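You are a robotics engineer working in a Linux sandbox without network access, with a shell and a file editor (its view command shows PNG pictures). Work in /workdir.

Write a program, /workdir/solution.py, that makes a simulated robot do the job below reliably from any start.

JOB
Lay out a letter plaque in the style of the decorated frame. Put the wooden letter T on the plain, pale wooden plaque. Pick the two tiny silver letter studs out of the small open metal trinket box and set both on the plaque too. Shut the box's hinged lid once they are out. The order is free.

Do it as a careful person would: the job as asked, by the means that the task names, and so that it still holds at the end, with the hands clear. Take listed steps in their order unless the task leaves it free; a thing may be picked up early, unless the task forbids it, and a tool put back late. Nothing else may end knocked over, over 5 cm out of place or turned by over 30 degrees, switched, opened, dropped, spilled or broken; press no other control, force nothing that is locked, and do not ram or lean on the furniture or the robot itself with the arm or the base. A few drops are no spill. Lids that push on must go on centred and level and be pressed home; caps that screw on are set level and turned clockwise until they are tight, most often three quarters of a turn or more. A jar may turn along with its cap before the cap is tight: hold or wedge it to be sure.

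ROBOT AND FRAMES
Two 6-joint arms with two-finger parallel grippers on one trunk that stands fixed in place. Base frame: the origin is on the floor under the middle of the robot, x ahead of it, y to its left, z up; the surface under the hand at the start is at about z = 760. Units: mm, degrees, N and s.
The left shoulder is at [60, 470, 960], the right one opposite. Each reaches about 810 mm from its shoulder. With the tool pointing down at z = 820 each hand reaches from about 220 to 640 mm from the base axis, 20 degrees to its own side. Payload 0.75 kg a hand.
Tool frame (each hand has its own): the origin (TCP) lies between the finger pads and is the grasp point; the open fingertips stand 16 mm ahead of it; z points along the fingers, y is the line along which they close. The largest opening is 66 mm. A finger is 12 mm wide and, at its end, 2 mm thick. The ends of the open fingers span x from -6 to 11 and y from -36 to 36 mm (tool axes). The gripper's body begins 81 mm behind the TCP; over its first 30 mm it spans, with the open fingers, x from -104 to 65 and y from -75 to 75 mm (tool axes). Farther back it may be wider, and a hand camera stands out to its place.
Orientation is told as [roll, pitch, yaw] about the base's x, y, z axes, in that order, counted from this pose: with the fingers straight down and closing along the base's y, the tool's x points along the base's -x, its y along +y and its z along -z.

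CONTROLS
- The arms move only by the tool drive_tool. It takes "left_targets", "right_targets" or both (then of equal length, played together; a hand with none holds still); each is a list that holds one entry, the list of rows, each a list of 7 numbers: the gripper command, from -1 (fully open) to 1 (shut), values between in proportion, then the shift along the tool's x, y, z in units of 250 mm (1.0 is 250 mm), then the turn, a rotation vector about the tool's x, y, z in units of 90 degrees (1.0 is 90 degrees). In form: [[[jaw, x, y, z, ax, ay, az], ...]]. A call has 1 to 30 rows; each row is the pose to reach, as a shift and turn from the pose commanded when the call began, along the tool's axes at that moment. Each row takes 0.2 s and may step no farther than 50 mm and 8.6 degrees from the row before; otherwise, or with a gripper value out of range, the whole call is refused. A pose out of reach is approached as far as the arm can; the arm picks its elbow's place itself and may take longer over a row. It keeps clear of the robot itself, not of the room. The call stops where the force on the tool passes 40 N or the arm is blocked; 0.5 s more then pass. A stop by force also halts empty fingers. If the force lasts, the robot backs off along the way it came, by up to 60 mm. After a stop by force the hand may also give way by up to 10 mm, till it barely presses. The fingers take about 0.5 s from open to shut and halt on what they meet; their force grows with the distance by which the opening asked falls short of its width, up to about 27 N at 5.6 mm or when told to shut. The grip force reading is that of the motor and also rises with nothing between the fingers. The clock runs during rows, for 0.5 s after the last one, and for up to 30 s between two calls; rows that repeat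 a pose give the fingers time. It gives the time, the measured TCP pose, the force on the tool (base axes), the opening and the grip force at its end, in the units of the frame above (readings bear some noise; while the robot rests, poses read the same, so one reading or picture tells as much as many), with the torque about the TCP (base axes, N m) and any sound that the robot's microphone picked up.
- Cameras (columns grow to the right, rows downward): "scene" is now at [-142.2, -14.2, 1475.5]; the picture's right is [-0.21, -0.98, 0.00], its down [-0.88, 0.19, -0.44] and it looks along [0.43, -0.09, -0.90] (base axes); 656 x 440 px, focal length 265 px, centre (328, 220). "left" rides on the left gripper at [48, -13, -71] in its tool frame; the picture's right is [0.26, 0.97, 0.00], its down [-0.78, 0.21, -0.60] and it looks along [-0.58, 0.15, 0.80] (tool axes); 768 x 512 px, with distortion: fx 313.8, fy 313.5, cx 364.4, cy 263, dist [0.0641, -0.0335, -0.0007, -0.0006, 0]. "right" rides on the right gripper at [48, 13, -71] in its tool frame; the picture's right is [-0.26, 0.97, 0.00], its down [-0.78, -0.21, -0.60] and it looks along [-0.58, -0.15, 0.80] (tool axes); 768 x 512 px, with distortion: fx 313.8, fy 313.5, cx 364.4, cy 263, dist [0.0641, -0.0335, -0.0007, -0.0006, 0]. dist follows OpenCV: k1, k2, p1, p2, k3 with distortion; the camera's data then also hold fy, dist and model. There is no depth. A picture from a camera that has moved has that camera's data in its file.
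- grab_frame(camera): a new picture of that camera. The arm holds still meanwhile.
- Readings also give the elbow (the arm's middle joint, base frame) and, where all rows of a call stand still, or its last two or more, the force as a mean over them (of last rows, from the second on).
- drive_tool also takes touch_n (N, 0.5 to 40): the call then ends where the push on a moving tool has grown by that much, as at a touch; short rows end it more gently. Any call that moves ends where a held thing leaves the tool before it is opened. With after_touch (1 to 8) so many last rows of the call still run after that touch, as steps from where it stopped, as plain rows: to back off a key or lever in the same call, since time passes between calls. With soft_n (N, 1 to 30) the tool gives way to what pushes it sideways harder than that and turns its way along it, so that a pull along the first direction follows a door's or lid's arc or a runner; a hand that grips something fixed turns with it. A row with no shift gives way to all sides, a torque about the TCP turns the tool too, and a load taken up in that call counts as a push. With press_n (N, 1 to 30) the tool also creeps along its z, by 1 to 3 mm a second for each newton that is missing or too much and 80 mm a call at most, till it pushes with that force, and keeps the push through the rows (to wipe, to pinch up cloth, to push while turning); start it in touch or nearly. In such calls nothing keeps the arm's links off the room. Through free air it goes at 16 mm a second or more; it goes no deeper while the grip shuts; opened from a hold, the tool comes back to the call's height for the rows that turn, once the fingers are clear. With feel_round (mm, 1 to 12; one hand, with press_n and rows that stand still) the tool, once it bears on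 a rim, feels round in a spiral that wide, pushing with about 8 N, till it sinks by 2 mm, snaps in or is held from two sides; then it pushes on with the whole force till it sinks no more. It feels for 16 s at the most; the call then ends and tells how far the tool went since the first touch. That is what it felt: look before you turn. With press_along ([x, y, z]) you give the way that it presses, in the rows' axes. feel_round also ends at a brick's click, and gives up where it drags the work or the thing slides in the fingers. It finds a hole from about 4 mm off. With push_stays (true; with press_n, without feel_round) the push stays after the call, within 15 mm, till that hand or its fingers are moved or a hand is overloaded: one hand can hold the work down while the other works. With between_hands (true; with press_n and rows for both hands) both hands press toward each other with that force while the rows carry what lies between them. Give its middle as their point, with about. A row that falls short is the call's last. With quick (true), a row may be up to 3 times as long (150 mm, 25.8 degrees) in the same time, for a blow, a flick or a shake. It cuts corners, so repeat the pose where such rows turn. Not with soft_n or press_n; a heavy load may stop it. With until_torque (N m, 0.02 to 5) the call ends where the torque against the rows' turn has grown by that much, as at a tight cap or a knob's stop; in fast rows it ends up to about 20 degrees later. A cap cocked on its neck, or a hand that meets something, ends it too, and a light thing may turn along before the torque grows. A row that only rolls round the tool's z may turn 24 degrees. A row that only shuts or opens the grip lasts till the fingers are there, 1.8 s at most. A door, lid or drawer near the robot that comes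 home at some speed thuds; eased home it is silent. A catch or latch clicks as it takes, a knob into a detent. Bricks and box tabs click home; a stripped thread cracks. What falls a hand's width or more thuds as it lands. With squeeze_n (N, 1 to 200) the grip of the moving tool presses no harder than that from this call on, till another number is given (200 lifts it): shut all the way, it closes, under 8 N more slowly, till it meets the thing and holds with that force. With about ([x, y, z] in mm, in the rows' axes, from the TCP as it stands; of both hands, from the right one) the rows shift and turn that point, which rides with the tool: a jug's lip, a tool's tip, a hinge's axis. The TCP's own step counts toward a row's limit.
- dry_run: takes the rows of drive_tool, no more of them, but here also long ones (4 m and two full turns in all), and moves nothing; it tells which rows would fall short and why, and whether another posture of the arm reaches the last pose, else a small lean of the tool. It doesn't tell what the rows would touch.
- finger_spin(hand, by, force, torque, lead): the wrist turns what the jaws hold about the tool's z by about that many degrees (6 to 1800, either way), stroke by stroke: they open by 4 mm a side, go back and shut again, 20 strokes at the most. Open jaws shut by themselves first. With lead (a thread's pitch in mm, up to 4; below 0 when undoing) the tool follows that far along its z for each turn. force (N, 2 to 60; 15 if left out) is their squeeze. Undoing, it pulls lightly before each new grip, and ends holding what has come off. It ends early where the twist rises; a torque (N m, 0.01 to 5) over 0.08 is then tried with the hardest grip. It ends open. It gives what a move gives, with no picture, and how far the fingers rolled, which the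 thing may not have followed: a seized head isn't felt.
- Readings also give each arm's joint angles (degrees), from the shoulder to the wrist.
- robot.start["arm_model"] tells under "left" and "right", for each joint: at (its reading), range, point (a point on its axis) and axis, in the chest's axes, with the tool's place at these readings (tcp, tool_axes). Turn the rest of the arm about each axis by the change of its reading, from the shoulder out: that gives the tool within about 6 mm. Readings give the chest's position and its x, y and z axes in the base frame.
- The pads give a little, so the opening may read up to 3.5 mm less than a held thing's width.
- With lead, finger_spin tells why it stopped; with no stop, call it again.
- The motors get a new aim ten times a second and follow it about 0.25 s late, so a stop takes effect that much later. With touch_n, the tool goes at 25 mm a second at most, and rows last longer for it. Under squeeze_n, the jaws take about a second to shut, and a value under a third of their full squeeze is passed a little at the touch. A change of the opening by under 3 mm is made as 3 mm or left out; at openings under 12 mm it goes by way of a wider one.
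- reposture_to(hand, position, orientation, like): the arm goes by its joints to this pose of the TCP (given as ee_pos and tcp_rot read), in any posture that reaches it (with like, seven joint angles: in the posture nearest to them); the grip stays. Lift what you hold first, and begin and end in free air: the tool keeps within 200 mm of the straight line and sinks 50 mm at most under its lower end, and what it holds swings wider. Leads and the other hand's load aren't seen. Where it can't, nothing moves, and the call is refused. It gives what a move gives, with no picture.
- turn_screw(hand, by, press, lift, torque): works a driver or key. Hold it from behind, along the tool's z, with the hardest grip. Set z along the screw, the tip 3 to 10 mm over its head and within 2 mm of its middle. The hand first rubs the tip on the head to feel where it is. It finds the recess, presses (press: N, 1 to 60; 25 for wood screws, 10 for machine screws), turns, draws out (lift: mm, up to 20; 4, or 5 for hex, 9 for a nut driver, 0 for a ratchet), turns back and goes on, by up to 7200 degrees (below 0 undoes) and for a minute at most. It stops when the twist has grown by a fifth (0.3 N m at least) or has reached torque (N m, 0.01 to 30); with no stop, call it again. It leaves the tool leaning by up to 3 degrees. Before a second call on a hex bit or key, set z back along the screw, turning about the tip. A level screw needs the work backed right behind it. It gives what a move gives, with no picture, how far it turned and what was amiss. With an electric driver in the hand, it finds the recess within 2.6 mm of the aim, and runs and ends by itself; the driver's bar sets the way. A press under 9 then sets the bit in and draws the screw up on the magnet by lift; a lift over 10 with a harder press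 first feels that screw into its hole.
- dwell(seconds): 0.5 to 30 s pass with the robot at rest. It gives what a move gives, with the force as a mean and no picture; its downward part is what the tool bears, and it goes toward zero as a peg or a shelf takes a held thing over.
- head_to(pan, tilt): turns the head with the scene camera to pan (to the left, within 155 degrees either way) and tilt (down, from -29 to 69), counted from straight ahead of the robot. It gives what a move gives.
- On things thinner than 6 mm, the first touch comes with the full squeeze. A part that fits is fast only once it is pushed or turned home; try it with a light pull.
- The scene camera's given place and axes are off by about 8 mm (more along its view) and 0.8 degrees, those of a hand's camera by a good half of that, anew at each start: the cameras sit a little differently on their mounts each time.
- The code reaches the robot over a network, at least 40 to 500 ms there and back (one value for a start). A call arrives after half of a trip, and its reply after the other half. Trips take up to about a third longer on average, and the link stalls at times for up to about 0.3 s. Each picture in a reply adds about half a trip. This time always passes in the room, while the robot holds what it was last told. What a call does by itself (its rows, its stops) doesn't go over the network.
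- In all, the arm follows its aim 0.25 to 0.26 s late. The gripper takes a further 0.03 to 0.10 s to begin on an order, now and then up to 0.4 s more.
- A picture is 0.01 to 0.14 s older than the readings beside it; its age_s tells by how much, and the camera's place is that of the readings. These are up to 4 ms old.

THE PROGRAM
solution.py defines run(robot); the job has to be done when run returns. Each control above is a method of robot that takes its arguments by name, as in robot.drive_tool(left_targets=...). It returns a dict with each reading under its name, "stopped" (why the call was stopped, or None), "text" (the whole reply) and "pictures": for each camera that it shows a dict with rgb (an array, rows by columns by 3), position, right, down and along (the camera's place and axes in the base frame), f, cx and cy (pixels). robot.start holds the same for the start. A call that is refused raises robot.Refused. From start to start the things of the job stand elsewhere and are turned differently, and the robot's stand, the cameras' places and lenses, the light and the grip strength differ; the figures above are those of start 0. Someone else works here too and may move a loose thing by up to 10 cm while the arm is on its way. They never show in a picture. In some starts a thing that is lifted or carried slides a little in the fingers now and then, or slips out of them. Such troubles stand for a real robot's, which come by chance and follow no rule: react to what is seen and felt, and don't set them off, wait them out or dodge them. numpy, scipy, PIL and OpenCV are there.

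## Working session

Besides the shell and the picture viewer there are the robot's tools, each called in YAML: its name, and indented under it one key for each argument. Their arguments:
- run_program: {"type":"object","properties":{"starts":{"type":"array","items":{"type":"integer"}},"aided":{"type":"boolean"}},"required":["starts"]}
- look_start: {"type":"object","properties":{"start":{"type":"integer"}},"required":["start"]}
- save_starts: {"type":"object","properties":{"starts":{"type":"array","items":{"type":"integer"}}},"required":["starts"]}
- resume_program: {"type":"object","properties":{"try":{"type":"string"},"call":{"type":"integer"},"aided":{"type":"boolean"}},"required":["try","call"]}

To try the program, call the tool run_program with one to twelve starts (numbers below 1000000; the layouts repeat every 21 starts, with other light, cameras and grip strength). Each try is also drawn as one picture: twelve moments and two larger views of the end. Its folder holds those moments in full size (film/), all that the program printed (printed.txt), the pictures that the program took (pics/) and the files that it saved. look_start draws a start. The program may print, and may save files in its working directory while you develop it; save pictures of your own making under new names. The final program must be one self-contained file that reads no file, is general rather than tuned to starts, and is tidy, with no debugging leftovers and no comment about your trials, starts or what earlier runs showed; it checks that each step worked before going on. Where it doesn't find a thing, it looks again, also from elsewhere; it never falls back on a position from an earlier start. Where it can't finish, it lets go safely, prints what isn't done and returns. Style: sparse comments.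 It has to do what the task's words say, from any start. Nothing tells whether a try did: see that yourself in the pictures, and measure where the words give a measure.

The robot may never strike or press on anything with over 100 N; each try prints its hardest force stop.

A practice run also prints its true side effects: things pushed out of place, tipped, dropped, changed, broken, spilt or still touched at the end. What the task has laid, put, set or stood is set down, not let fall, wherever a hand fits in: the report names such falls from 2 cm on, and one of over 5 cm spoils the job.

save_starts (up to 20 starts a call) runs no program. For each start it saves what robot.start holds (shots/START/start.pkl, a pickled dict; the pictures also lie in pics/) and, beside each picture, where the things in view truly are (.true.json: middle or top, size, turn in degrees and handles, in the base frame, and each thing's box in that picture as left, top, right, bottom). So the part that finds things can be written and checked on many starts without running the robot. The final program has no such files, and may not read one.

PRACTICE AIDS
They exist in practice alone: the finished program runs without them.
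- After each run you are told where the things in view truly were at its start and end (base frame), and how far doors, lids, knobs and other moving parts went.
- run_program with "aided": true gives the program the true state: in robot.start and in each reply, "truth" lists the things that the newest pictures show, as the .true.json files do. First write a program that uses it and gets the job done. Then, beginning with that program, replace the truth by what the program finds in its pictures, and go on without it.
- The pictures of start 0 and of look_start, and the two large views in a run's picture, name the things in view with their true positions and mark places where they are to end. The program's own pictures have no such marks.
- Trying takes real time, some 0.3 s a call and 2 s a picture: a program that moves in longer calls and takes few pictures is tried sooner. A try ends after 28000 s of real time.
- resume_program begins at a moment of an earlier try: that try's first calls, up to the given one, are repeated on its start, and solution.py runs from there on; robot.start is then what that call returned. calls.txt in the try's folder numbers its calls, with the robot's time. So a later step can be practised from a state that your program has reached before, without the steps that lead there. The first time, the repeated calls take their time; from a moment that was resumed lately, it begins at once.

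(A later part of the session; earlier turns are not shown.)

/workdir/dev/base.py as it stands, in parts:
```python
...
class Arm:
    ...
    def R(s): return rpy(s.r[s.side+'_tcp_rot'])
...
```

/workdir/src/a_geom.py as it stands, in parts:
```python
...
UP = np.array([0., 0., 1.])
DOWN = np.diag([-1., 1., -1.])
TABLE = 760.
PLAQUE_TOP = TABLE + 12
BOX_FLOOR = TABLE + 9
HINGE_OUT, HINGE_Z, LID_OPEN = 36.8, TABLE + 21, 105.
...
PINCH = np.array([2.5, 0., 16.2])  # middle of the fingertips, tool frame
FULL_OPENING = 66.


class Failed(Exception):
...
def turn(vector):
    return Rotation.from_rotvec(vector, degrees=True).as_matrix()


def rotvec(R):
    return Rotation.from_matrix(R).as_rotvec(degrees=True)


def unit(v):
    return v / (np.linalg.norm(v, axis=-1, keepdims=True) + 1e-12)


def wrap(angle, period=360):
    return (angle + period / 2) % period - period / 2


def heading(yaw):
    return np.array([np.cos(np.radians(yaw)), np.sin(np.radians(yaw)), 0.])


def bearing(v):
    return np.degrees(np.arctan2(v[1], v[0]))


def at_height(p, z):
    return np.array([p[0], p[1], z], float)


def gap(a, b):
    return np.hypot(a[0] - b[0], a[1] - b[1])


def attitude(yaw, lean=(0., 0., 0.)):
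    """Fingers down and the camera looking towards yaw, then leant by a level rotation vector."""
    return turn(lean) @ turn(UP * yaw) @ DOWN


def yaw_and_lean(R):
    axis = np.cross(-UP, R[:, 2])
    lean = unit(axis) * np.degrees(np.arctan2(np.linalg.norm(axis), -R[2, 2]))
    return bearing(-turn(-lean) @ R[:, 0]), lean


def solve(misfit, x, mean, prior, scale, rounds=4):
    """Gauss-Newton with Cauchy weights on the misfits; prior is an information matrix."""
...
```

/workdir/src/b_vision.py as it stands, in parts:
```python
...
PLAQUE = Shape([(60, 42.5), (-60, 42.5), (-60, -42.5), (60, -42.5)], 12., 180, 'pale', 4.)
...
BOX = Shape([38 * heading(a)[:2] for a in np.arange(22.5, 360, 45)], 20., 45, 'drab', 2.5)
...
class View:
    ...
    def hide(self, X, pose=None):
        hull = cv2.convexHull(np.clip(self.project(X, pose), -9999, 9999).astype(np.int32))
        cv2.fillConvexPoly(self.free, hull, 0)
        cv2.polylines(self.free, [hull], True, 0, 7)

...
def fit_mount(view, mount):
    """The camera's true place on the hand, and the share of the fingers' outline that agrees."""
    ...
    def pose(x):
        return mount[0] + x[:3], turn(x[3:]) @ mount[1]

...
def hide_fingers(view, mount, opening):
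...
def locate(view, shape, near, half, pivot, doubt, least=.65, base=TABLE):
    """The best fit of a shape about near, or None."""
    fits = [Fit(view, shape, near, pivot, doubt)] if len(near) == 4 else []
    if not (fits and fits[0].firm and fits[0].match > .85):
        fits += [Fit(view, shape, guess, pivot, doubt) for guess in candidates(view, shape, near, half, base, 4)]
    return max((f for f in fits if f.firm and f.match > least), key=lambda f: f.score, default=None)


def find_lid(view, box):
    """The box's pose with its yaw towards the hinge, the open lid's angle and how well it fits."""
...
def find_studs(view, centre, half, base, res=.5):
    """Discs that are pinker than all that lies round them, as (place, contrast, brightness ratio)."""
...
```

run_program:
  starts: [0,3]
  aided: true

```text
start 0: the program ran to its end; ended at 62 s after 49 calls; force stops 0; side effects: none; picture: runs/006_start0/film.png
truly, at the start (base frame, mm): wooden letter T middle [307.0, 171.0, 764.0], turned -89.0 degrees; wooden plaque middle [370.0, 35.0, 766.0], turned 41.0 degrees; letter stud middle [386.0, -86.0, 771.0], turned -90.0 degrees; letter stud middle [378.0, -111.0, 771.0], turned -90.0 degrees; trinket box lid middle [409.0, -55.0, 816.0], turned to 105.0 degrees (shut 0.0, open 105.0); hole press lever middle [516.0, -360.0, 895.0], turned to -0.0 degrees (shut 0.0, open 30.0); hole press pin middle [565.0, -360.0, 830.0], slid to -0.0 (shut 0.0, open 22.0); chipboard scrap middle [482.0, -279.0, 761.0], turned -20.0 degrees; hole press middle [553.0, -360.0, 810.0], turned -90.0 degrees; self-adhesive rose middle [570.0, -230.0, 766.0], turned -16.0 degrees; waxed backing card middle [580.0, -207.0, 760.0], turned -98.0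 degrees; chipboard scrap middle [490.0, -151.0, 761.0], turned -65.0 degrees; self-adhesive rose middle [590.0, -185.0, 766.0], turned -53.0 degrees; trinket box middle [390.0, -100.0, 770.0], turned -90.0 degrees; chipboard scrap middle [681.0, -264.0, 761.0], turned -130.0 degrees; chipboard tag middle [710.0, -370.0, 761.0], turned -93.0 degrees
truly, at the end (base frame, mm): wooden letter T middle [307.0, 171.0, 764.0], turned -89.0 degrees; wooden plaque middle [370.0, 35.0, 766.0], turned 41.0 degrees; letter stud middle [386.0, -86.0, 771.0], turned -90.0 degrees; letter stud middle [378.0, -111.0, 771.0], turned -90.0 degrees; trinket box lid middle [409.0, -55.0, 816.0], turned to 105.0 degrees (shut 0.0, open 105.0); trinket box middle [390.0, -100.0, 770.0], turned -90.0 degrees; chipboard scrap middle [482.0, -279.0, 761.0], turned -20.0 degrees; chipboard scrap middle [490.0, -151.0, 761.0], turned -65.0 degrees; waxed backing card middle [580.0, -207.0, 760.0], turned -98.0 degrees; hole press pin middle [565.0, -360.0, 830.0], slid to -0.0 (shut 0.0, open 22.0); self-adhesive rose middle [590.0, -185.0, 766.0], turned -53.0 degrees; hole press middle [553.0, -360.0, 810.0], turned -90.0 degrees; rubber stamp middle [500.0, 490.0, 774.0], turned -90.0 degrees; ink pad middle [540.0, 380.0, 768.0], turned -90.0 degrees; rubber stamp middle [555.0, 490.0, 774.0], turned -85.0 degrees; chipboard scrap middle [551.0, 289.0, 761.0], turned -105.0 degrees
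truly, parts that move: trinket box lid turns from 0 (shut) to 105 (open) degrees: 105 at the start, 105 to 105 on the way, 105 at the end; hole press lever turns from 0 (shut) to 30 (open) degrees: -0 at the start, -0 to -0 on the way, -0 at the end; hole press pin slides from 0 (shut) to 22 (open) mm: -0 at the start, -0 to -0 on the way, -0 at the end
 0.  0. ] e [ 4.8  2.2 87.3] F [-0.1 -0.6  2. ] stopped in row 3 (right hand): the force on the tool changed by as much as was asked; the commanded pose now lies on the row's line, as far along as the tool got 41.3
null             [ 334.8 -227.8  778.3] d [0. 0. 0.] e [ 4.8  2.2 87.3] F [-0.4  1.9  2. ] None 42.3
up30             [ 330.2 -232.5  797.1] d [-4.6 -4.7 18.8] e [ 0.2 -2.5 76.1] F [  0.2   0.3 -10.4] None 43.3
press2           [ 333.6 -228.9  797.6] d [3.4 3.6 0.5] e [ 3.6  1.1 76.6] F [-1.2 -2.3  1.9] None 46.5
clock: 46.5
left_ee_pos: [300.3, 420.9, 1018.0]
left_tcp_rot: [-0.7, 0.3, 0.3]
left_wrist_force: [-0.9, 0.7, 0.4]
left_mean force: [-1.33, 0.27, -0.59]
left_torque: [-0.07, -0.09, -0.02]
left_grip_width: 65.9
left_gripper_force: 0.1
left_joint angles: [11.0, -20.8, 0.0, 119.2, 0.7, 81.9, 11.1]
left_elbow: [10.0, 480.0, 1261.9]
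right_ee_pos: [333.6, -228.9, 797.6]
right_tcp_rot: [-0.2, -1.0, 45.3]

null             [ 333.7 -228.9  797.6] d [0.1 0.  0. ] e [ 3.7  1.1 76.6] F [-0.4 -0.8  1.4] None 47.5
up30             [ 330.  -232.   816.3] d [-3.7 -3.1 18.7] e [ 0.  -2.  65.3] F [ -0.2  -2.4 -10.8] None 48.5
dn3              [ 330.4 -231.6  817.1] d [0.4 0.4 0.8] e [ 0.4 -1.6 69.1] F [ 1.9  0.7 -5.1] None 49.5
dn3              [ 332.1 -229.7  817.1] d [1.7 1.9 0. ] e [ 2.1  0.3 72.1] F [ 3.   1.  -1.8] None 50.5
dn3              [ 332.8 -229.   817. ] d [ 0.7  0.7 -0.1] e [ 2.8  1.  75. ] F [2.3 2.3 0.3] None 51.5
dn3              [ 334.2 -227.7  817. ] d [1.4 1.3 0. ] e [ 4.2  2.3 78. ] F [1.7 1.6 2.7] None 52.4
dn3              [ 335.3 -226.7  817. ] d [1.1 1.  0. ] e [ 5.3  3.3 81. ] F [0.5 0.5 6.1] None 53.4
dn3              [ 335.8 -226.3  814. ] d [ 0.5  0.4 -3. ] e [ 5.8  3.7 81. ] F [-0.7  1.3  4.9] None 54.4
dn3              [ 335.8 -226.   811.3] d [ 0.   0.3 -2.7] e [ 5.8  4.  81.3] F [0.4 0.7 6.3] None 55.4
dn3              [ 336.2 -225.8  808.2] d [ 0.4  0.2 -3.1] e [ 6.2  4.2 81.2] F [0.2 0.1 6.9] None 56.4
dn3              [ 336.9 -225.5  806.4] d [ 0.7  0.3 -1.8] e [ 6.9  4.5 82.4] F [1.8 1.3 6. ] None 57.4
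dn3              [ 336.8 -225.5  802.6] d [-0.1  0.  -3.8] e [ 6.8  4.5 81.6] F [0.7 1.7 6.3] None 58.4
dn3              [ 336.8 -225.3  799.6] d [ 0.   0.2 -3. ] e [ 6.8  4.7 81.6] F [1.3 1.7 6.7] None 59.4
dn3              [ 337.  -224.8  797.5] d [ 0.2  0.5 -2.1] e [ 7.   5.2 82.5] F [2.7 3.1 6.3] None 60.3
up30             [ 328.5 -233.7  840.2] d [-8.5 -8.9 42.7] e [-1.5 -3.7 65.2] F [  0.   -1.6 -10. ] None 61.5

start 3: the program ran to its end; ended at 74 s after 49 calls; force stops 0; side effects: none; picture: runs/006_start3/film.png
truly, at the start (base frame, mm): wooden letter T middle [359.0, 224.0, 764.0], turned 130.0 degrees; wooden plaque middle [339.0, 87.0, 766.0], turned 53.0 degrees; letter stud middle [436.0, -36.0, 771.0], turned -90.0 degrees; letter stud middle [428.0, -61.0, 771.0], turned -90.0 degrees; trinket box lid middle [459.0, -5.0, 816.0], turned to 105.0 degrees (shut 0.0, open 105.0); trinket box middle [440.0, -50.0, 770.0], turned -90.0 degrees; hole press lever middle [566.0, -310.0, 895.0], turned to -0.0 degrees (shut 0.0, open 30.0); chipboard scrap middle [540.0, -101.0, 761.0], turned -65.0 degrees; chipboard scrap middle [532.0, -230.0, 761.0], turned -20.0 degrees; self-adhesive rose middle [620.0, -180.0, 766.0], turned -16.0 degrees; hole press pin middle [615.0, -310.0, 830.0], slid to -0.0 (shut 0.0, open 22.0); waxed backing card middle [630.0, -158.0, 760.0], turned -98.0 degrees; self-adhesive rose middle [640.0, -135.0, 766.0], turned -53.0 degrees; chipboard scrap middle [601.0, 339.0, 761.0], turned -105.0 degrees; hole press middle [602.0, -310.0, 810.0], turned -90.0 degrees; ink pad middle [590.0, 430.0, 768.0], turned -90.0 degrees
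truly, at the end (base frame, mm): wooden letter T middle [359.0, 224.0, 764.0], turned 130.0 degrees; wooden plaque middle [339.0, 87.0, 766.0], turned 53.0 degrees; letter stud middle [436.0, -36.0, 771.0], turned -90.0 degrees; letter stud middle [428.0, -61.0, 771.0], turned -90.0 degrees; trinket box lid middle [459.0, -5.0, 816.0], turned to 105.0 degrees (shut 0.0, open 105.0); chipboard scrap middle [532.0, -230.0, 761.0], turned -20.0 degrees; trinket box middle [440.0, -50.0, 770.0], turned -90.0 degrees; hole press lever middle [566.0, -310.0, 895.0], turned to -0.0 degrees (shut 0.0, open 30.0); chipboard scrap middle [540.0, -101.0, 761.0], turned -65.0 degrees; hole press pin middle [615.0, -310.0, 830.0], slid to -0.0 (shut 0.0, open 22.0); self-adhesive rose middle [620.0, -180.0, 766.0], turned -16.0 degrees; right desk drawer middle [431.0, -450.0, 653.0], slid to 0.0 (shut 0.0, open 320.0); hole press middle [602.0, -310.0, 810.0], turned -90.0 degrees; waxed backing card middle [630.0, -158.0, 760.0], turned -98.0 degrees; self-adhesive rose middle [640.0, -135.0, 766.0], turned -53.0 degrees; rubber stamp middle [550.0, 540.0, 774.0], turned -90.0 degrees
truly, parts that move: trinket box lid turns from 0 (shut) to 105 (open) degrees: 105 at the start, 105 to 105 on the way, 105 at the end; hole press lever turns from 0 (shut) to 30 (open) degrees: -0 at the start, -0 to -0 on the way, -0 at the end; hole press pin slides from 0 (shut) to 22 (open) mm: -0 at the start, -0 to -0 on the way, -0 at the end; right desk drawer slides from 0 (shut) to 320 (open) mm: 0 at the start, 0 to 0 on the way, 0 at the end; middle desk drawer slides from 0 (shut) to 320 (open) mm: 0 at the start, 0 to 0 on the way, 0 at the end
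[ 4.   3.4 85.7] F [-1.7 -1.5  1.2] stopped in row 3 (right hand): the force on the tool changed by as much as was asked; the commanded pose now lies on the row's line, as far along as the tool got 48.8
null             [ 334.  -226.6  776.7] d [0. 0. 0.] e [ 4.   3.4 85.7] F [-0.7 -0.2  0.8] None 50.0
up30             [ 328.8 -231.   796.9] d [-5.2 -4.4 20.2] e [-1.2 -1.  75.9] F [ -1.2  -0.9 -10.5] None 51.3
press2           [ 332.7 -227.5  797.3] d [3.9 3.5 0.4] e [ 2.7  2.5 76.3] F [-0.6 -1.1  1.9] None 54.7
clock: 54.7
left_ee_pos: [299.7, 420.8, 1016.8]
left_tcp_rot: [-0.6, 0.0, 0.2]
left_wrist_force: [0.1, -0.4, -0.6]
left_mean force: [-0.73, -0.39, -0.01]
left_torque: [0.07, -0.01, 0.0]
left_grip_width: 66.1
left_gripper_force: 0.1
left_joint angles: [11.1, -21.1, 0.0, 119.7, 0.6, 81.4, 11.1]
left_elbow: [9.0, 480.0, 1261.0]
right_ee_pos: [332.7, -227.5, 797.3]
right_tcp_rot: [0.1, -1.1, 45.1]
rig
null             [ 332.7 -227.4  797.3] d [0.  0.1 0. ] e [ 2.7  2.6 76.3] F [ 0.1 -0.6  2.7] None 56.0
up30             [ 328.6 -230.1  814.9] d [-4.1 -2.7 17.6] e [-1.4 -0.1 63.9] F [  1.8  -0.4 -10.2] None 57.2
dn3              [ 328.7 -229.7  815.9] d [0.1 0.4 1. ] e [-1.3  0.3 67.9] F [ 2.2  0.9 -6.2] None 58.5
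dn3              [ 329.8 -228.8  816.2] d [1.1 0.9 0.3] e [-0.2  1.2 71.2] F [-2.8 -2.  -1.9] None 59.7
dn3              [ 331.8 -227.2  816. ] d [ 2.   1.6 -0.2] e [ 1.8  2.8 74. ] F [1.2 1.1 1. ] None 61.0
dn3              [ 333.1 -226.1  816.2] d [1.3 1.1 0.2] e [ 3.1  3.9 77.2] F [-2.5 -0.7  4.7] None 62.2
dn3              [ 333.8 -225.3  816.1] d [ 0.7  0.8 -0.1] e [ 3.8  4.7 80.1] F [-0.5 -2.3  6. ] None 63.5
dn3              [ 334.4 -224.8  814.3] d [ 0.6  0.5 -1.8] e [ 4.4  5.2 81.3] F [-0.8 -0.8  7.5] None 64.7
dn3              [ 334.8 -224.6  811. ] d [ 0.4  0.2 -3.3] e [ 4.8  5.4 81. ] F [2.  1.6 5.9] None 66.0
dn3              [ 335.  -224.2  808.4] d [ 0.2  0.4 -2.6] e [ 5.   5.8 81.4] F [1.3 1.9 6.1] None 67.2
dn3              [ 335.1 -224.2  805.4] d [ 0.1  0.  -3. ] e [ 5.1  5.8 81.4] F [1.6 2.4 6.6] None 68.4
dn3              [ 334.9 -224.5  801.8] d [-0.2 -0.3 -3.6] e [ 4.9  5.5 80.8] F [-0.4  1.2  6.4] None 69.7
dn3              [ 334.9 -224.3  798.8] d [ 0.   0.2 -3. ] e [ 4.9  5.7 80.8] F [1.5 1.  6.2] None 70.9
dn3              [ 335.3 -224.3  796. ] d [ 0.4  0.  -2.8] e [ 5.3  5.7 81. ] F [1.8 0.6 7.1] None 72.1
up30             [ 328.9 -229.4  838.6] d [-6.4 -5.1 42.6] e [-1.1  0.6 63.6] F [  0.5   0.1 -11.1] None 73.6
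```

```bash
cd /workdir && grep -v '^[a-z_ ]*:' runs/006_start0/printed.txt | cut -c1-260 | head -36;  grep -v '^[a-z_ ]*:' runs/006_start3/printed.txt | cut -c1-130 | sed -n 19,34p
```

```text
down             [ 333.7 -228.5  825.4] d [  1.9   3.4 -68.8] e [3.7 1.5 5.4] F [3.4 1.4 7.1] None 7.4
dn3              [ 333.8 -228.6  822. ] d [ 0.1 -0.1 -3.4] e [3.8 1.4 5. ] F [2.8 1.6 6.9] None 8.4
dn3              [ 333.9 -228.6  820.1] d [ 0.1  0.  -1.9] e [3.9 1.4 6.1] F [3.  2.  6.8] None 9.4
dn3              [ 333.9 -228.4  816.7] d [ 0.   0.2 -3.4] e [3.9 1.6 5.7] F [2.3 1.7 6. ] None 10.4
tan2             [ 333.  -227.9  816.3] d [-0.9  0.5 -0.4] e [4.3 0.6 5.3] F [ 1.3 -0.9  4.5] None 11.4
tan2             [ 331.1 -226.4  816. ] d [-1.9  1.5 -0.3] e [3.7 0.6 5. ] F [ 1.6 -0.4  5.4] None 12.4
tan2             [ 329.9 -225.2  816. ] d [-1.2  1.2  0. ] e [3.9 0.3 5. ] F [2.2 0.7 4.6] None 13.3
tan2             [ 328.9 -224.4  815.7] d [-1.   0.8 -0.3] e [ 4.2 -0.4  4.7] F [ 0.5 -1.9  4.8] None 14.3
-tan2            [ 328.8 -224.5  815.6] d [-0.1 -0.1 -0.1] e [2.8 1.  4.6] F [-1.5 -1.2  3.8] None 15.3
-tan2            [ 329.5 -225.3  815.4] d [ 0.7 -0.8 -0.2] e [2.1 1.7 4.4] F [-2.6 -2.   3.2] None 16.3
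-tan2            [ 331.  -227.2  815.2] d [ 1.5 -1.9 -0.2] e [2.3 1.3 4.2] F [-2.6 -1.7  3.2] None 17.3
-tan2            [ 332.5 -228.9  815.2] d [ 1.5 -1.7  0. ] e [2.5 1.1 4.2] F [-2.  -0.5  2.8] None 18.3
-rad3            [ 330.4 -231.   813.5] d [-2.1 -2.1 -1.7] e [2.6 1.  2.5] F [4.4 3.9 2.9] None 19.2
-rad3            [ 327.5 -233.5  811.1] d [-2.9 -2.5 -2.4] e [2.  0.5 0.1] F [ 6.3  7.5 -0.3] None 20.2
-rad3            [ 324.7 -236.   808.6] d [-2.8 -2.5 -2.5] e [ 1.4 -0.1 -2.4] F [ 8.4  8.1 -2.5] None 21.2
rad3             [ 324.6 -236.1  808.6] d [-0.1 -0.1  0. ] e [-0.9 -2.1 -2.4] F [-5.3 -3.2 -3.7] None 22.2
rad3             [ 326.5 -234.5  810.1] d [1.9 1.6 1.5] e [-1.2 -2.5 -0.9] F [-7.7 -6.  -1.6] None 23.2
rad3             [ 330.2 -231.4  813.2] d [3.7 3.1 3.1] e [ 0.2 -1.4  2.2] F [-9.9 -8.3  1. ] None 24.2
in40             [ 299.9 -258.2  805.9] d [-30.3 -26.8  -7.3] e [-0.1 -1.8 -5.1] F [10.2  9.8 -6. ] None 25.4
out40            [ 329.4 -232.2  814.7] d [29.5 26.   8.8] e [-0.6 -2.2  3.7] F [-10.6  -8.9   1.6] None 26.6
dwell            [ 330.6 -231.7  815.1] d [1.2 0.5 0.4] e [ 0.6 -1.7  4.1] F [-7.8 -6.2  2.6] None 32.2
up20             [ 327.5 -235.1  821.3] d [-3.1 -3.4  6.2] e [-2.5 -5.1 -9.7] F [ -1.2  -0.2 -11.9] None 33.2
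dn20             [ 333.8 -229.2  818.5] d [ 6.3  5.9 -2.8] e [3.8 0.8 7.5] F [1.8 3.5 6.1] None 34.1
touch3           [ 334.6 -227.7  778.2] d [  0.8   1.5 -40.3] e [ 4.6  2.3 27.2] F [0.6 0.1 2.9] stopped in row 12 (right hand): the force on the tool changed by as much as was asked; the commanded pose now lies on the row's line, as far along as the tool got 
rig
null             [ 334.6 -227.7  778.3] d [0.  0.  0.1] e [ 4.6  2.3 27.3] F [0.9 0.2 2.6] None 38.1
touch3           [ 334.6 -227.8  778.3] d [ 0.  -0.1  0. ] e [ 4.6  2.2 57.3] F [-2.5 -1.9  1.7] stopped in row 3 (right hand): the force on the tool changed by as much as was asked; the commanded pose now lies on the row's line, as far along as the tool got 3
null             [ 334.6 -227.8  778.3] d [0. 0. 0.] e [ 4.6  2.2 57.3] F [-2.  -0.7  0.8] None 40.2
touch6           [ 334.8 -227.8  778.3] d [0.2 0.  0. ] e [ 4.8  2.2 87.3] F [-0.1 -0.6  2. ] stopped in row 3 (right hand): the force on the tool changed by as much as was asked; the commanded pose now lies on the row's line, as far along as the tool got 41.3
null             [ 334.8 -227.8  778.3] d [0. 0. 0.] e [ 4.8  2.2 87.3] F [-0.4  1.9  2. ] None 42.3
up30             [ 330.2 -232.5  797.1] d [-4.6 -4.7 18.8] e [ 0.2 -2.5 76.1] F [  0.2   0.3 -10.4] None 43.3
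press2           [ 333.6 -228.9  797.6] d [3.4 3.6 0.5] e [ 3.6  1.1 76.6] F [-1.2 -2.3  1.9] None 46.5

null             [ 333.7 -228.9  797.6] d [0.1 0.  0. ] e [ 3.7  1.1 76.6] F [-0.4 -0.8  1.4] None 47.5
up30             [ 330.  -232.   816.3] d [-3.7 -3.1 18.7] e [ 0.  -2.  65.3] F [ -0.2  -2.4 -10.8] None 48.5
dn3              [ 330.4 -231.6  817.1] d [0.4 0.4 0.8] e [ 0.4 -1.6 69.1] F [ 1.9  0.7 -5.1] None 49.5
in40             [ 300.  -256.3  805.7] d [-29.6 -26.9  -8.7] e [ 0.   0.1 -5.3] F [10.7  9.2 -7.9] None 30.3
out40            [ 330.9 -229.1  813.4] d [30.9 27.2  7.7] e [0.9 0.9 2.4] F [-9.2 -8.3  3.1] None 31.7
dwell            [ 332.1 -228.4  813.6] d [1.2 0.7 0.2] e [2.1 1.6 2.6] F [-6.6 -6.1  2.4] None 37.6
up20             [ 327.1 -232.7  820.3] d [-5.  -4.3  6.7] e [ -2.9  -2.7 -10.7] F [ -0.2  -1.1 -11. ] None 38.9
dn20             [ 333.2 -226.9  816.6] d [ 6.1  5.8 -3.7] e [3.2 3.1 5.6] F [ 1.2 -0.1  6.1] None 40.1
touch3           [ 334.  -226.7  776.7] d [  0.8   0.2 -39.9] e [ 4.   3.3 25.7] F [0.6 0.4 2. ] stopped in row 13 (right hand): t
right_to
null             [ 333.9 -226.7  776.7] d [-0.1  0.   0. ] e [ 3.9  3.3 25.7] F [ 0.4 -0.5  0.9] None 44.8
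touch3           [ 334.  -226.7  776.7] d [0.1 0.  0. ] e [ 4.   3.3 55.7] F [-0.4  0.3  0.8] stopped in row 2 (right hand): the f
null             [ 334.  -226.7  776.7] d [0. 0. 0.] e [ 4.   3.3 55.7] F [ 0.7 -0.8  1.5] None 47.3
touch6           [ 334.  -226.6  776.7] d [0.  0.1 0. ] e [ 4.   3.4 85.7] F [-1.7 -1.5  1.2] stopped in row 3 (right hand): the f
null             [ 334.  -226.6  776.7] d [0. 0. 0.] e [ 4.   3.4 85.7] F [-0.7 -0.2  0.8] None 50.0
up30             [ 328.8 -231.   796.9] d [-5.2 -4.4 20.2] e [-1.2 -1.  75.9] F [ -1.2  -0.9 -10.5] None 51.3
press2           [ 332.7 -227.5  797.3] d [3.9 3.5 0.4] e [ 2.7  2.5 76.3] F [-0.6 -1.1  1.9] None 54.7
rig
null             [ 332.7 -227.4  797.3] d [0.  0.1 0. ] e [ 2.7  2.6 76.3] F [ 0.1 -0.6  2.7] None 56.0
```

```bash
cd /workdir && cat > a10.py <<'E'
import pickle
exec(open('src/a_geom.py').read()+open('src/b_vision.py').read())
np.set_printoptions(suppress=True,precision=2,linewidth=200)
def rpy(r): return Rotation.from_euler('xyz', r, degrees=True).as_matrix() @ DOWN
for s in (0,12):
    D=pickle.load(open(f'runs/005_start{s}/log.pkl','rb')); st=D['start']; k='right'
    v=View(st['pictures'][k]); R=rpy(st[k+'_tcp_rot']); m0=(R.T@(v.pose[0]-st[k+'_ee_pos']),R.T@v.pose[1]); print(m0[0])
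    for e in D['log'][10:]:
        p=e['r']['pictures'][k]; v=View(p); R=rpy(e['arm'][k+'_tcp_rot']); m=(R.T@(v.pose[0]-e['arm'][k+'_ee_pos']),R.T@v.pose[1]); print('  ',m[0]-m0[0],rotvec(m[1]@m0[1].T))
print({a:b for a,b in p.items() if a!='rgb'}); print(e['r'].keys())
for s in range(21):
    st=pickle.load(open(f'shots/{s}/start.pkl','rb'))
    import json,glob
    T={}
    for f in glob.glob(f'shots/{s}/pics/*.true.json'):
        j=json.load(open(f)); j=j if isinstance(j,list) else [v for v in j.values() if isinstance(v,list)][0]
        for t in j: T[t['name']]=t
    g=lambda n:[*T[n].get('centre',T[n].get('middle'))[:2],T[n].get('yaw')] if n in T else None
    print(s,g('wooden plaque'),g('wooden letter T'),g('trinket box'))
E
python a10.py
```

```text
[ 47.75  12.88 -70.72]
   [-0.51  0.28  0.04] [-0.01  0.07 -0.02]
   [ 0.17 -0.23  0.18] [-0.   -0.01  0.03]
   [ 0.57  0.16 -0.07] [ 0.03 -0.06 -0.03]
   [ 0.67 -0.28 -0.06] [-0.04 -0.01 -0.04]
   [-0.04 -0.16 -0.17] [-0.03  0.05  0.01]
   [-0.03 -0.05  0.43] [-0.05  0.09  0.  ]
   [ 0.15 -0.08 -0.29] [ 0.03 -0.01  0.01]
[ 48.07  12.31 -70.74]
   [ 0.2  -0.19 -0.03] [ 0.01  0.07 -0.08]
   [0.23 0.31 0.31] [-0.01  0.13  0.01]
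   [-0.31  0.41 -0.65] [-0.17  0.    0.  ]
   [ 0.61  0.87 -0.7 ] [-0.13  0.12 -0.07]
   [ 0.12  0.34 -0.27] [ 0.06  0.09 -0.04]
   [ 0.11 -0.05 -0.22] [ 0.05  0.07 -0.06]
   [-0.12  0.34 -0.4 ] [-0.1   0.23  0.01]
{'position': array([279. , 143.1, 983.7]), 'right': array([0.5 , 0.68, 0.53]), 'down': array([ 0.53, -0.73,  0.42]), 'along': array([ 0.68,  0.07, -0.73]), 'f': 313.8, 'cx': 364.4, 'cy': 263.0, 'fy': 313.5, 'dist': array([ 0.06, -0.03, -0.  , -0.  ,  0.  ]), 'model': 'radial', 'age_s': 0.118}
dict_keys(['stopped', 'text', 'taken', 'truth', 'pictures'])
0 [370.0, 35.0, 41.0] [307.0, 171.0, -89.0] [390.0, -100.0, -90.0]
1 [440.0, -68.0, -131.0] [451.0, 223.0, 140.0] [490.0, -200.0, -90.0]
2 [481.0, 24.0, 55.0] [451.0, 180.0, 6.0] [490.0, -200.0, -90.0]
3 [339.0, 87.0, 53.0] [359.0, 224.0, 130.0] [440.0, -50.0, -90.0]
4 [368.0, 41.0, 6.0] [441.0, 177.0, -155.0] [390.0, -100.0, -90.0]
5 [337.0, 73.0, -82.0] [397.0, 215.0, -160.0] [390.0, -150.0, -90.0]
6 [288.0, 37.0, -16.0] [382.0, 195.0, -145.0] [390.0, -100.0, -90.0]
7 [384.0, 27.0, 109.0] [307.0, 165.0, 141.0] [390.0, -100.0, -90.0]
8 [444.0, 57.0, -134.0] [476.0, 221.0, -82.0] [490.0, -100.0, -90.0]
9 [435.0, 57.0, 1.0] [325.0, 200.0, 140.0] [440.0, -150.0, -90.0]
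10 [326.0, 40.0, 32.0] [369.0, 159.0, -75.0] [390.0, -100.0, -90.0]
11 [461.0, -33.0, -3.0] [373.0, 117.0, -113.0] [490.0, -200.0, -90.0]
12 [349.0, 147.0, 99.0] [491.0, 198.0, 162.0] [440.0, -100.0, -90.0]
13 [359.0, 27.0, 58.0] [412.0, 191.0, 36.0] [390.0, -100.0, -90.0]
14 [368.0, -52.0, 0.0] [327.0, 164.0, 68.0] [440.0, -150.0, -90.0]
15 [294.0, -77.0, 116.0] [378.0, 199.0, -63.0] [390.0, -200.0, -90.0]
16 [406.0, 15.0, 166.0] [449.0, 250.0, -37.0] [440.0, -100.0, -90.0]
17 [341.0, 10.0, 1.0] [467.0, 201.0, 20.0] [440.0, -150.0, -90.0]
18 [394.0, 60.0, -23.0] [427.0, 199.0, -121.0] [440.0, -150.0, -90.0]
19 [373.0, -26.0, -37.0] [414.0, 204.0, -133.0] [440.0, -150.0, -90.0]
20 [347.0, -22.0, 146.0] [355.0, 194.0, 106.0] [390.0, -150.0, -90.0]
```

```bash
cd /workdir && cat > src/c_arm.py <<'E'
# ---------------------------------------------------------------- moving

class Chain:
    """An arm's kinematics in the frame of its readings."""
    JOINTS = [0, 1, 3, 4, 5, 6]

    def __init__(self, start, side):
        model = start['arm_model'][side]
        chest, origin = np.array(start['chest axes']), np.array(start['chest position'])
        self.rest = np.array(model['at'])[self.JOINTS]
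        self.points = np.array(model['point'])[self.JOINTS] @ chest + origin
        self.axes = unit(np.array(model['axis'])[self.JOINTS] @ chest)
        self.tcp = model['tcp'] @ chest + origin
        self.tool = Rotation.from_matrix((model['tool_axes'] @ chest).T).as_matrix()

    def forward(self, q):
        R, t, axes, points = np.eye(3), np.zeros(3), [], []
        for axis, point, D in zip(self.axes, self.points, turn(self.axes * (q - self.rest)[:, None])):
            axes.append(R @ axis)
            points.append(R @ point + t)
            R, t = R @ D, t + R @ (point - D @ point)
        p = R @ self.tcp + t
        return p, R @ self.tool, np.c_[np.radians(np.cross(axes, p - points)), axes].T

    def inverse(self, p, R, q):
        for _ in range(40):
            at, axes, J = self.forward(q)
            error = np.r_[p - at, rotvec(R @ axes.T)]
            if abs(error).max() < .01:
                return q
            step = np.linalg.solve(J.T @ J + 1e-3 * np.eye(6), J.T @ error)
            q = q + step * min(1, 10 / abs(step).max())
        raise Failed('a pose is out of reach')


def hand_clearance(tip, R, opening, points):
    """The least distance from the points to the fingers, the camera and the gripper's body."""
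    x, y, z = ((points - tip) @ R).T
    up, y = -z, abs(y)
    parts = ((abs(x + .045 * up) - 5 - .285 * up, y - opening / 2 - 2.3 - .36 * up, -up),
             (abs(x - 50) - 28, y - 42, 68 - up),
             (abs(x + 22) - 85, y - 75, 97 - up))
    return min((np.linalg.norm(np.maximum(d, 0), axis=0) + np.minimum(np.max(d, 0), 0)).min() for d in parts)


class Arm:
    """Poses are those of the fingertips, as (tip, yaw, lean), corrected by what the camera saw."""
    TRAIL = np.array([.17, .8, .4, .2, .2, .2])  # degrees by which friction holds each joint back
    REACH, WRIST = 588., 216.

    def __init__(self, robot, side):
        self.robot, self.side, self.reply = robot, side, robot.start
        self.chain = Chain(robot.start, side)
        self.shoulder = self.chain.points[1]
        self.trail = np.zeros(6)
        self.grip = FULL_OPENING
        self.load = None
        self.tilt, self.rise = np.eye(3), 0.
        self.doubt = np.diag([5., 5., 6.]) ** 2
        self.levelled = False
        (p, R), (eye, axes) = self.reading(), View(robot.start['pictures'][side]).pose
        self.mount = R.T @ (eye - p), R.T @ axes
        self.view = None

    def reading(self):
        R = Rotation.from_euler('xyz', self.reply[self.side + '_tcp_rot'], degrees=True).as_matrix()
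        return np.array(self.reply[self.side + '_ee_pos']), R @ DOWN

    def tool(self):
        p, R = self.reading()
        return p + UP * self.rise, self.tilt @ R

    @property
    def pose(self):
        p, R = self.tool()
        return p + R @ PINCH, *yaw_and_lean(R)

    @property
    def tip(self):
        return self.pose[0]

    @property
    def opening(self):
        return self.reply[self.side + '_grip_width']

    def outward(self, point):
        return bearing(point - self.shoulder)

    def twist(self, tip, yaw):
        """The last joint's share of a yaw."""
        return wrap(yaw - self.outward(tip))

    def reaches(self, tip, yaw, lean):
        wrist = tip - self.WRIST * self.tilt.T @ attitude(yaw, lean)[:, 2]
        return np.linalg.norm(wrist - self.shoulder) < self.REACH and abs(self.twist(tip, yaw)) < 155

    def stance(self, tip, yaw):
        """The pose at tip that leans no more than reaching it takes."""
        axis = np.cross(heading(self.outward(tip)), UP)
        for angle in range(0, 50, 2):
            if self.reaches(tip, yaw, axis * angle):
                return tip, yaw, axis * angle

    def between(self, a, b, t):
        tip = a[0] + t * (b[0] - a[0])
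        twist = (1 - t) * self.twist(*a[:2]) + t * self.twist(*b[:2])
        return tip, self.outward(tip) + twist, (1 - t) * np.array(a[2]) + t * np.array(b[2])

    def drive(self, rows, **options):
        rows = [[1 - 2 * self.grip / FULL_OPENING, *map(float, row)] for row in rows]
        self.reply = self.robot.drive_tool(**{self.side + '_targets': [rows]}, **options)
        return self.reply['stopped']

    def set_grip(self, opening):
        self.grip = opening
        self.drive(np.zeros((4, 6)))

    def follow(self, path, **options):
        """Runs through the poses, one a row, leading each joint by its friction. Tells of a stop."""
        start = self.tip
        q = first = self.chain.inverse(*self.reading(), np.array(self.reply[self.side + '_joint angles'])[Chain.JOINTS])
        aims = [q + self.TRAIL * self.trail]
        for tip, yaw, lean in path:
            R = attitude(yaw, lean)
            q, before = self.chain.inverse(tip - R @ PINCH - UP * self.rise, self.tilt.T @ R, q), q
            self.trail = np.clip(self.trail + (q - before) / .1, -1, 1)
            aims.append(q + self.TRAIL * self.trail)
        poses = [self.chain.forward(aim)[:2] for aim in aims + aims[-1:]]
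        for i in range(0, len(poses) - 1, 30):
            p0, R0 = poses[i]
            stop = self.drive([np.r_[(p - p0) @ R0 / 250, rotvec(R0.T @ R) / 90] for p, R in poses[i + 1:i + 31]],
                              **options)
            if stop:
                self.trail = np.zeros(6)
                break
        else:
            self.trail = np.clip((aims[-1] - self.chain.inverse(*self.reading(), q)) / self.TRAIL, -1, 1)
        travel = np.linalg.norm(self.tip - start) + abs(q - first)[-1]
        self.doubt = self.doubt + np.diag([1., 1., 3.]) * travel / 200
        return stop

    def line(self, pose, pace):
        here = self.pose
        swing = abs(self.twist(*pose[:2]) - self.twist(*here[:2])) + abs(self.outward(pose[0]) - self.outward(here[0]))
        rows = max(np.linalg.norm(pose[0] - here[0]) / pace, (swing + np.linalg.norm(pose[2] - here[2])) / 3.5)
        t = np.linspace(0, 1, int(rows) + 3)[1:]
        return [self.between(here, pose, s) for s in t * t * (3 - 2 * t)]

    def go(self, pose, within=None, pace=20.):
        for _ in range(4):
            stop = self.follow(self.line(pose, pace))
            if self.load and self.opening < 4:
                self.load = None
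                raise Failed('it slipped out of the fingers')
            if stop:
                raise Failed(stop)
            if within is None or np.linalg.norm(self.tip - pose[0]) < within:
                break

    def lift(self, z, pace=12.):
        tip, yaw, lean = self.pose
        if tip[2] < z - 3:
            self.go((at_height(tip, z), yaw, lean), pace=pace)

    def hop(self, pose):
        """Goes there over the top of the open lid."""
        self.lift(ABOVE_ALL)
        if pose[0][2] < ABOVE_ALL:
            self.go((at_height(pose[0], ABOVE_ALL), *pose[1:]))
        self.go(pose)

    def touch(self, pose, force=3.):
        """Lowers the tip to the pose and on, until it meets something; tells how far above the pose."""
        here = self.pose
        beyond = pose[0] - UP * (8 + 2 * force), *pose[1:]
        steps = np.linspace(0, 1, int((here[0] - beyond[0])[2] / 3) + 2)[1:]
        self.follow([self.between(here, beyond, t) for t in steps], touch_n=force)
        return self.tip[2] - pose[0][2]

    def park(self):
        self.lift(ABOVE_ALL)
        tip, yaw, lean = self.pose
        self.go(self.stance(at_height(tip, max(tip[2], 990)), yaw) or (tip, yaw, lean))
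        self.go((np.array([300., np.sign(self.shoulder[1]) * 420, 1005.]), 0., np.zeros(3)), pace=28.)

    def picture(self):
        return View(self.robot.grab_frame(camera=self.side)['pictures'][self.side])

    def look(self):
        self.view = view = self.picture()
        hide_fingers(view, self.mount, self.opening)
        if self.load is not None:
            view.hide(self.load, self.mount)
        p, R = self.tool()
        view.pose = p + R @ self.mount[0], R @ self.mount[1]
        return view

    def see(self, shape, near, half, base=TABLE):
        """Where the shape lies, or None. Its outline also corrects the hand's tilt and height."""
        fit = locate(self.look(), shape, near, half, self.tool()[0], self.doubt, base=base)
        if fit:
            self.view.pose = fit.camera
            self.tilt = turn([*fit.correction[:2], 0.]) @ self.tilt
            self.rise += fit.correction[2]
            self.doubt = fit.doubt
            return fit.pose
E
python - <<'E'
s=open('/workdir/src/a_geom.py').read()
s=s.replace("FULL_OPENING = 66.\n","FULL_OPENING = 66.\nABOVE_ALL = TABLE + 125\n")
open('/workdir/src/a_geom.py','w').write(s)
E
cat > dev/dbg.py <<'E'
# ---- debug harness
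import pickle, time as _time
np.set_printoptions(suppress=True, precision=1, linewidth=200)
LOG = []
VERB = True
def _wrap():
    f0, s0, l0, t0, g0 = Arm.follow, Arm.see, Arm.look, Arm.touch, Arm.set_grip
    def follow(self, path, **o):
        r = f0(self, path, **o); tip, yaw, lean = self.pose
        if VERB: print(' mv', self.side[0], path[-1][0], round(float(wrap(path[-1][1]))), 'ln', round(float(np.linalg.norm(path[-1][2]))), 'err', tip - path[-1][0], 'rot', round(float(np.linalg.norm(rotvec(attitude(yaw, lean) @ attitude(*path[-1][1:]).T))), 1), 'w', self.opening, (r or '')[:70], 't', round(self.reply['clock']))
        return r
    def look(self):
        v = l0(self)
        LOG.append(dict(side=self.side, pic=self._pic, truth=self._truth, pose=v.pose, tool=self.tool(), mount=self.mount, opening=self.opening, load=self.load, doubt=self.doubt, view=v))
        return v
    def picture(self):
        r = self.robot.grab_frame(camera=self.side); self._pic = r['pictures'][self.side]; self._truth = r.get('truth')
        return View(self._pic)
    def see(self, shape, near, half, **k):
        rise, tilt = self.rise, self.tilt
        r = s0(self, shape, near, half, **k); name = [n for n in ('PLAQUE', 'LETTER', 'BOX') if globals()[n].corners.shape == shape.corners.shape and globals()[n].period == shape.period][0]
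        LOG[-1].update(shape=name, found=r, near=near)
        if VERB: print('#%d see' % (len(LOG) - 1), name, r, 'corr', rotvec(self.tilt @ tilt.T)[:2], round(self.rise - rise, 1), 'now', rotvec(self.tilt), round(self.rise, 1), 'sd', np.sqrt(np.diag(self.doubt)))
        return r
    def touch(self, pose, *a, **k):
        r = t0(self, pose, *a, **k)
        if VERB: print(' touch', round(r, 1), 'xy', (self.tip - pose[0])[:2])
        return r
    def set_grip(self, o):
        g0(self, o)
        if VERB: print(' grip', o, '->', self.opening, self.reply[self.side + '_gripper_force'], self.tip)
    Arm.follow, Arm.see, Arm.look, Arm.touch, Arm.set_grip, Arm.picture = follow, see, look, touch, set_grip, picture
_wrap()
_run = run
def run(robot):
    try:
        _run(robot)
    finally:
        for e in LOG:
            v = e.pop('view'); e['cam'] = v.pose
        pickle.dump(dict(start=robot.start, log=LOG), open('log.pkl', 'wb'))
E
cat > dev/e4.py <<'E'
LEVEL=np.zeros(3)
def run(robot):
    tr=lambda n:[t for t in robot.start['truth'] if t['name']==n][0]
    P,B=[np.array(tr(n)['centre']) for n in('wooden plaque','trinket box')]
    L,R=Arm(robot,'left'),Arm(robot,'right')
    L.park()
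    a=R; yaw=a.outward(P)
    a.hop(a.stance(at_height(P-20*heading(yaw),900),yaw))
    a.mount,share=fit_mount(a.picture(),a.mount); print('mount',a.mount[0],share)
    pl=a.see(PLAQUE,P[:2],100); a.tilt=turn(UP*wrap(tr('wooden plaque')['yaw']-pl[2],180))@a.tilt
    pl=a.see(PLAQUE,pl,100)
    a.hop(a.stance(at_height(B-10*heading(67),885),67))
    box=a.see(BOX,B[:2],60); box,ang,sc=find_lid(a.view,box); print('lid',box,ang,sc)
    for n in range(2):
        S=find_studs(a.view,box,29,BOX_FLOOR); print(S)
        stud=S[0][0]; yaw=box[2]
        a.set_grip(24)
        for h in (45,18):
            a.go((stud+UP*h,yaw,LEVEL),within=1.5,pace=10)
            b=a.see(BOX,box,20); box=box if b is None else b
            S=find_studs(a.view,box,29,BOX_FLOOR); print(S); stud=min(S,key=lambda s:gap(s[0],stud))[0]
        a.go((stud+UP*12,yaw,LEVEL),within=1.,pace=10)
        a.touch((stud,yaw,LEVEL))
        b=a.see(BOX,box,20); S=find_studs(a.view,box,29,BOX_FLOOR); print([(s[0]-a.tip,s[1]) for s in S])
        a.set_grip(0); a.look()
        a.lift(800); a.look()
        a.lift(885); a.look()
        spot=at_height(pl[:3]+heading(pl[2])*(25-50*n),PLAQUE_TOP)
        pose=a.stance(spot,a.outward(spot))
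        a.hop((spot+UP*28,*pose[1:])); a.see(PLAQUE,pl,40)
        a.touch(pose); a.set_grip(22); a.look(); a.lift(805); a.see(PLAQUE,pl,40); print(find_studs(a.view,pl,70,PLAQUE_TOP))
        yaw=a.outward(P); a.set_grip(66); a.hop(a.stance(at_height(P-20*heading(yaw),885),yaw)); a.see(PLAQUE,pl,40); print(find_studs(a.view,pl,70,PLAQUE_TOP))
        a.hop(a.stance(at_height(B-10*heading(67),885),67)); box=a.see(BOX,box,60)
    a.set_grip(0)
    n=heading(box[2]); hinge=at_height(box,HINGE_Z)+HINGE_OUT*n
    def at(angle,r=60,off=8):
        t=np.radians(angle); return hinge+r*(-n*np.cos(t)+UP*np.sin(t))+off*(n*np.sin(t)+UP*np.cos(t))
    a.hop(a.stance(at(105,60,22),box[2]))
    for ang in (105,95,85,70,55,40,25,10):
        a.go(a.stance(at(ang,60,8 if ang>30 else 4),box[2]),pace=5); a.look(); print('F',a.reply['right_wrist_force'],[t['now'] for t in LOG[-1]['truth'] if t['name']=='trinket box lid'])
    a.touch(a.stance(at(0,60,2),box[2]),5); a.look(); print(a.reply['text'][-300:],[t['now'] for t in LOG[-1]['truth'] if t['name']=='trinket box lid'])
    a.hop(a.stance(at_height(B-10*heading(67),885),67)); a.set_grip(66); box=a.see(BOX,box,60)
E
cat src/a_geom.py src/b_vision.py src/c_arm.py dev/e4.py dev/dbg.py > solution.py; python -c "import solution"
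```

```text
(no output)
```

run_program:
  starts: [0]
  aided: true

```text
start 0: the program ran to its end; ended at 125 s after 98 calls; force stops 0; side effects: none; picture: runs/007_start0/film.png
truly, at the start (base frame, mm): wooden letter T middle [307.0, 171.0, 764.0], turned -89.0 degrees; wooden plaque middle [370.0, 35.0, 766.0], turned 41.0 degrees; letter stud middle [386.0, -86.0, 771.0], turned -90.0 degrees; letter stud middle [378.0, -111.0, 771.0], turned -90.0 degrees; trinket box lid middle [409.0, -55.0, 816.0], turned to 105.0 degrees (shut 0.0, open 105.0); hole press lever middle [516.0, -360.0, 895.0], turned to -0.0 degrees (shut 0.0, open 30.0); hole press pin middle [565.0, -360.0, 830.0], slid to -0.0 (shut 0.0, open 22.0); chipboard scrap middle [482.0, -279.0, 761.0], turned -20.0 degrees; hole press middle [553.0, -360.0, 810.0], turned -90.0 degrees; self-adhesive rose middle [570.0, -230.0, 766.0], turned -16.0 degrees; waxed backing card middle [580.0, -207.0, 760.0], turned -98.0 degrees; chipboard scrap middle [490.0, -151.0, 761.0], turned -65.0 degrees; self-adhesive rose middle [590.0, -185.0, 766.0], turned -53.0 degrees; trinket box middle [390.0, -100.0, 770.0], turned -90.0 degrees; chipboard scrap middle [681.0, -264.0, 761.0], turned -130.0 degrees; chipboard tag middle [710.0, -370.0, 761.0], turned -93.0 degrees
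truly, at the end (base frame, mm): wooden letter T middle [307.0, 171.0, 764.0], turned -89.0 degrees; wooden plaque middle [370.0, 35.0, 766.0], turned 41.0 degrees; letter stud middle [349.0, 17.0, 774.0], turned -98.0 degrees; letter stud middle [377.0, -109.0, 771.0], turned -91.0 degrees; trinket box lid middle [389.0, -99.0, 783.0], turned to -0.0 degrees (shut 0.0, open 105.0); trinket box middle [389.0, -99.0, 770.0], turned -91.0 degrees; chipboard scrap middle [490.0, -151.0, 761.0], turned -65.0 degrees; chipboard scrap middle [482.0, -279.0, 761.0], turned -20.0 degrees; self-adhesive rose middle [590.0, -185.0, 766.0], turned -53.0 degrees; self-adhesive rose middle [570.0, -230.0, 766.0], turned -16.0 degrees; waxed backing card middle [580.0, -207.0, 760.0], turned -98.0 degrees; hole press lever middle [516.0, -360.0, 895.0], turned to -0.0 degrees (shut 0.0, open 30.0); pink craft mat middle [608.0, 50.0, 761.0], turned -103.0 degrees; sequin pot lid middle [643.0, 2.0, 778.0], turned -90.0 degrees; hole press middle [553.0, -360.0, 810.0], turned -90.0 degrees; rubber stamp middle [500.0, 490.0, 774.0], turned -90.0 degrees
truly, parts that move: trinket box lid turns from 0 (shut) to 105 (open) degrees: 105 at the start, -0 to 105 on the way, -0 at the end; hole press lever turns from 0 (shut) to 30 (open) degrees: -0 at the start, -0 to -0 on the way, -0 at the end; hole press pin slides from 0 (shut) to 22 (open) mm: -0 at the start, -0 to -0 on the way, -0 at the end; pencil box lid turns from 0 (shut) to 100 (open) degrees: -0 at the start, -0 to -0 on the way, -0 at the end
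.04650096), np.float32(0.85418427)), (array([300.3,  46.8, 772. ]), np.float32(0.043025095), np.float32(0.83618104)), (array([388.8,  -3.7, 772. ]), np.float32(0.035089936), np.float32(0.8718302)), (array([394.8,  99.3, 772. ]), np.float32(0.03261381), np.float32(0.902497)), (array([319.8,  63.3, 772. ]), np.float32(0.03094421), np.float32(0.8733346)), (array([357.3, -29.7, 772. ]), np.float32(0.030886896), np.float32(0.8448095))]
 mv r [ 386.1 -109.2  885. ] 67 ln 0 err [-1.2  0.8 -4. ] rot 0.6 w 65.9  t 95
#24 see BOX [387.3 -91.9  63.4 760. ] corr [0.7 0.3] -0.8 now [-5.6 -3.9  4.4] -5.4 sd [0.9 1.  0.8]
 grip 0 -> 0.0 21.1 [ 385.1 -108.7  880.4]
 mv r [ 385.1 -108.7  885. ] 67 ln 1 err [-0.2 -0.2  0.4] rot 0.4 w 0.0  t 98
 mv r [420.2 -26.1 885. ] 63 ln 0 err [1.2 1.3 9.3] rot 0.8 w 0.0  t 100
 mv r [420.2 -26.1 833.3] 63 ln 0 err [0.9 2.4 3.7] rot 0.4 w 0.0  t 102
 mv r [414.2 -38.2 836.9] 63 ln 0 err [-2.1 -0.7 -8.7] rot 1.0 w 0.0  t 104
F [20.8, 23.7, -2.8] [100.8]
 mv r [409.7 -47.2 840.1] 63 ln 0 err [-0.6  0.1 -1.1] rot 0.1 w 0.0  t 105
F [12.7, 17.0, -2.8] [95.0]
 mv r [405.  -56.5 841.5] 63 ln 0 err [1.1 0.2 0.5] rot 0.1 w 0.0  t 107
F [18.9, 22.0, -1.6] [86.4]
 mv r [397.9 -70.6 840.1] 63 ln 0 err [-0.1  0.1  1.6] rot 0.3 w 0.0  t 109
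F [18.1, 19.2, -2.9] [71.7]
 mv r [391.3 -83.9 834.7] 63 ln 0 err [-0.8  0.   0.4] rot 0.7 w 0.0  t 111
F [16.0, 17.7, -3.4] [-0.0]
 mv r [385.5 -95.5 825.7] 63 ln 0 err [-1.  -1.6  3.6] rot 0.3 w 0.0  t 113
F [7.2, 8.0, -6.4] [-0.0]
 mv r [ 380.2 -106.1  810. ] 63 ln 0 err [-2.5 -2.1 -1.3] rot 0.6 w 0.0  t 115
F [9.4, 10.0, 0.1] [-0.0]
 mv r [ 377.6 -111.2  795.4] 63 ln 0 err [-0.9 -1.5  2.1] rot 0.2 w 0.0  t 117
F [6.8, 7.5, 1.7] [-0.0]
 mv r [ 376.9 -112.6  765. ] 63 ln 0 err [-2.7 -1.7 26.4] rot 0.3 w 0.0 stopped in row 5 (right hand): the force on the tool changed by as muc t 118
 touch 8.4 xy [-2.7 -1.7]
, -150.0]
chest position: [0.2, -0.0, 960.0]
chest axes: [[1.0, 0.0, 0.0], [0.0, 1.0, 0.0], [0.0, 0.0, 1.0]]
head pan, tilt: [-12.4, 64.1]
stopped in row 5 (right hand): the force on the tool changed by as much as was asked; the commanded pose now lies on the row's line, as far along as the tool got [-0.0]
 mv r [ 374.2 -114.4  885. ] 63 ln 0 err [ 0.7 -1.8 -3.5] rot 0.7 w 0.0  t 121
 mv r [ 386.1 -109.2  885. ] 67 ln 0 err [ 1.3 -0.6  6.2] rot 0.7 w 0.0  t 123
 grip 66 -> 65.9 0.1 [ 388.1 -109.6  891.1]
#34 see BOX [386.2 -96.4  63.6 760. ] corr [-1.5 -0. ] -9.3 now [-7.1 -3.8  4.5] -14.7 sd [1.2 1.2 0.9]
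```

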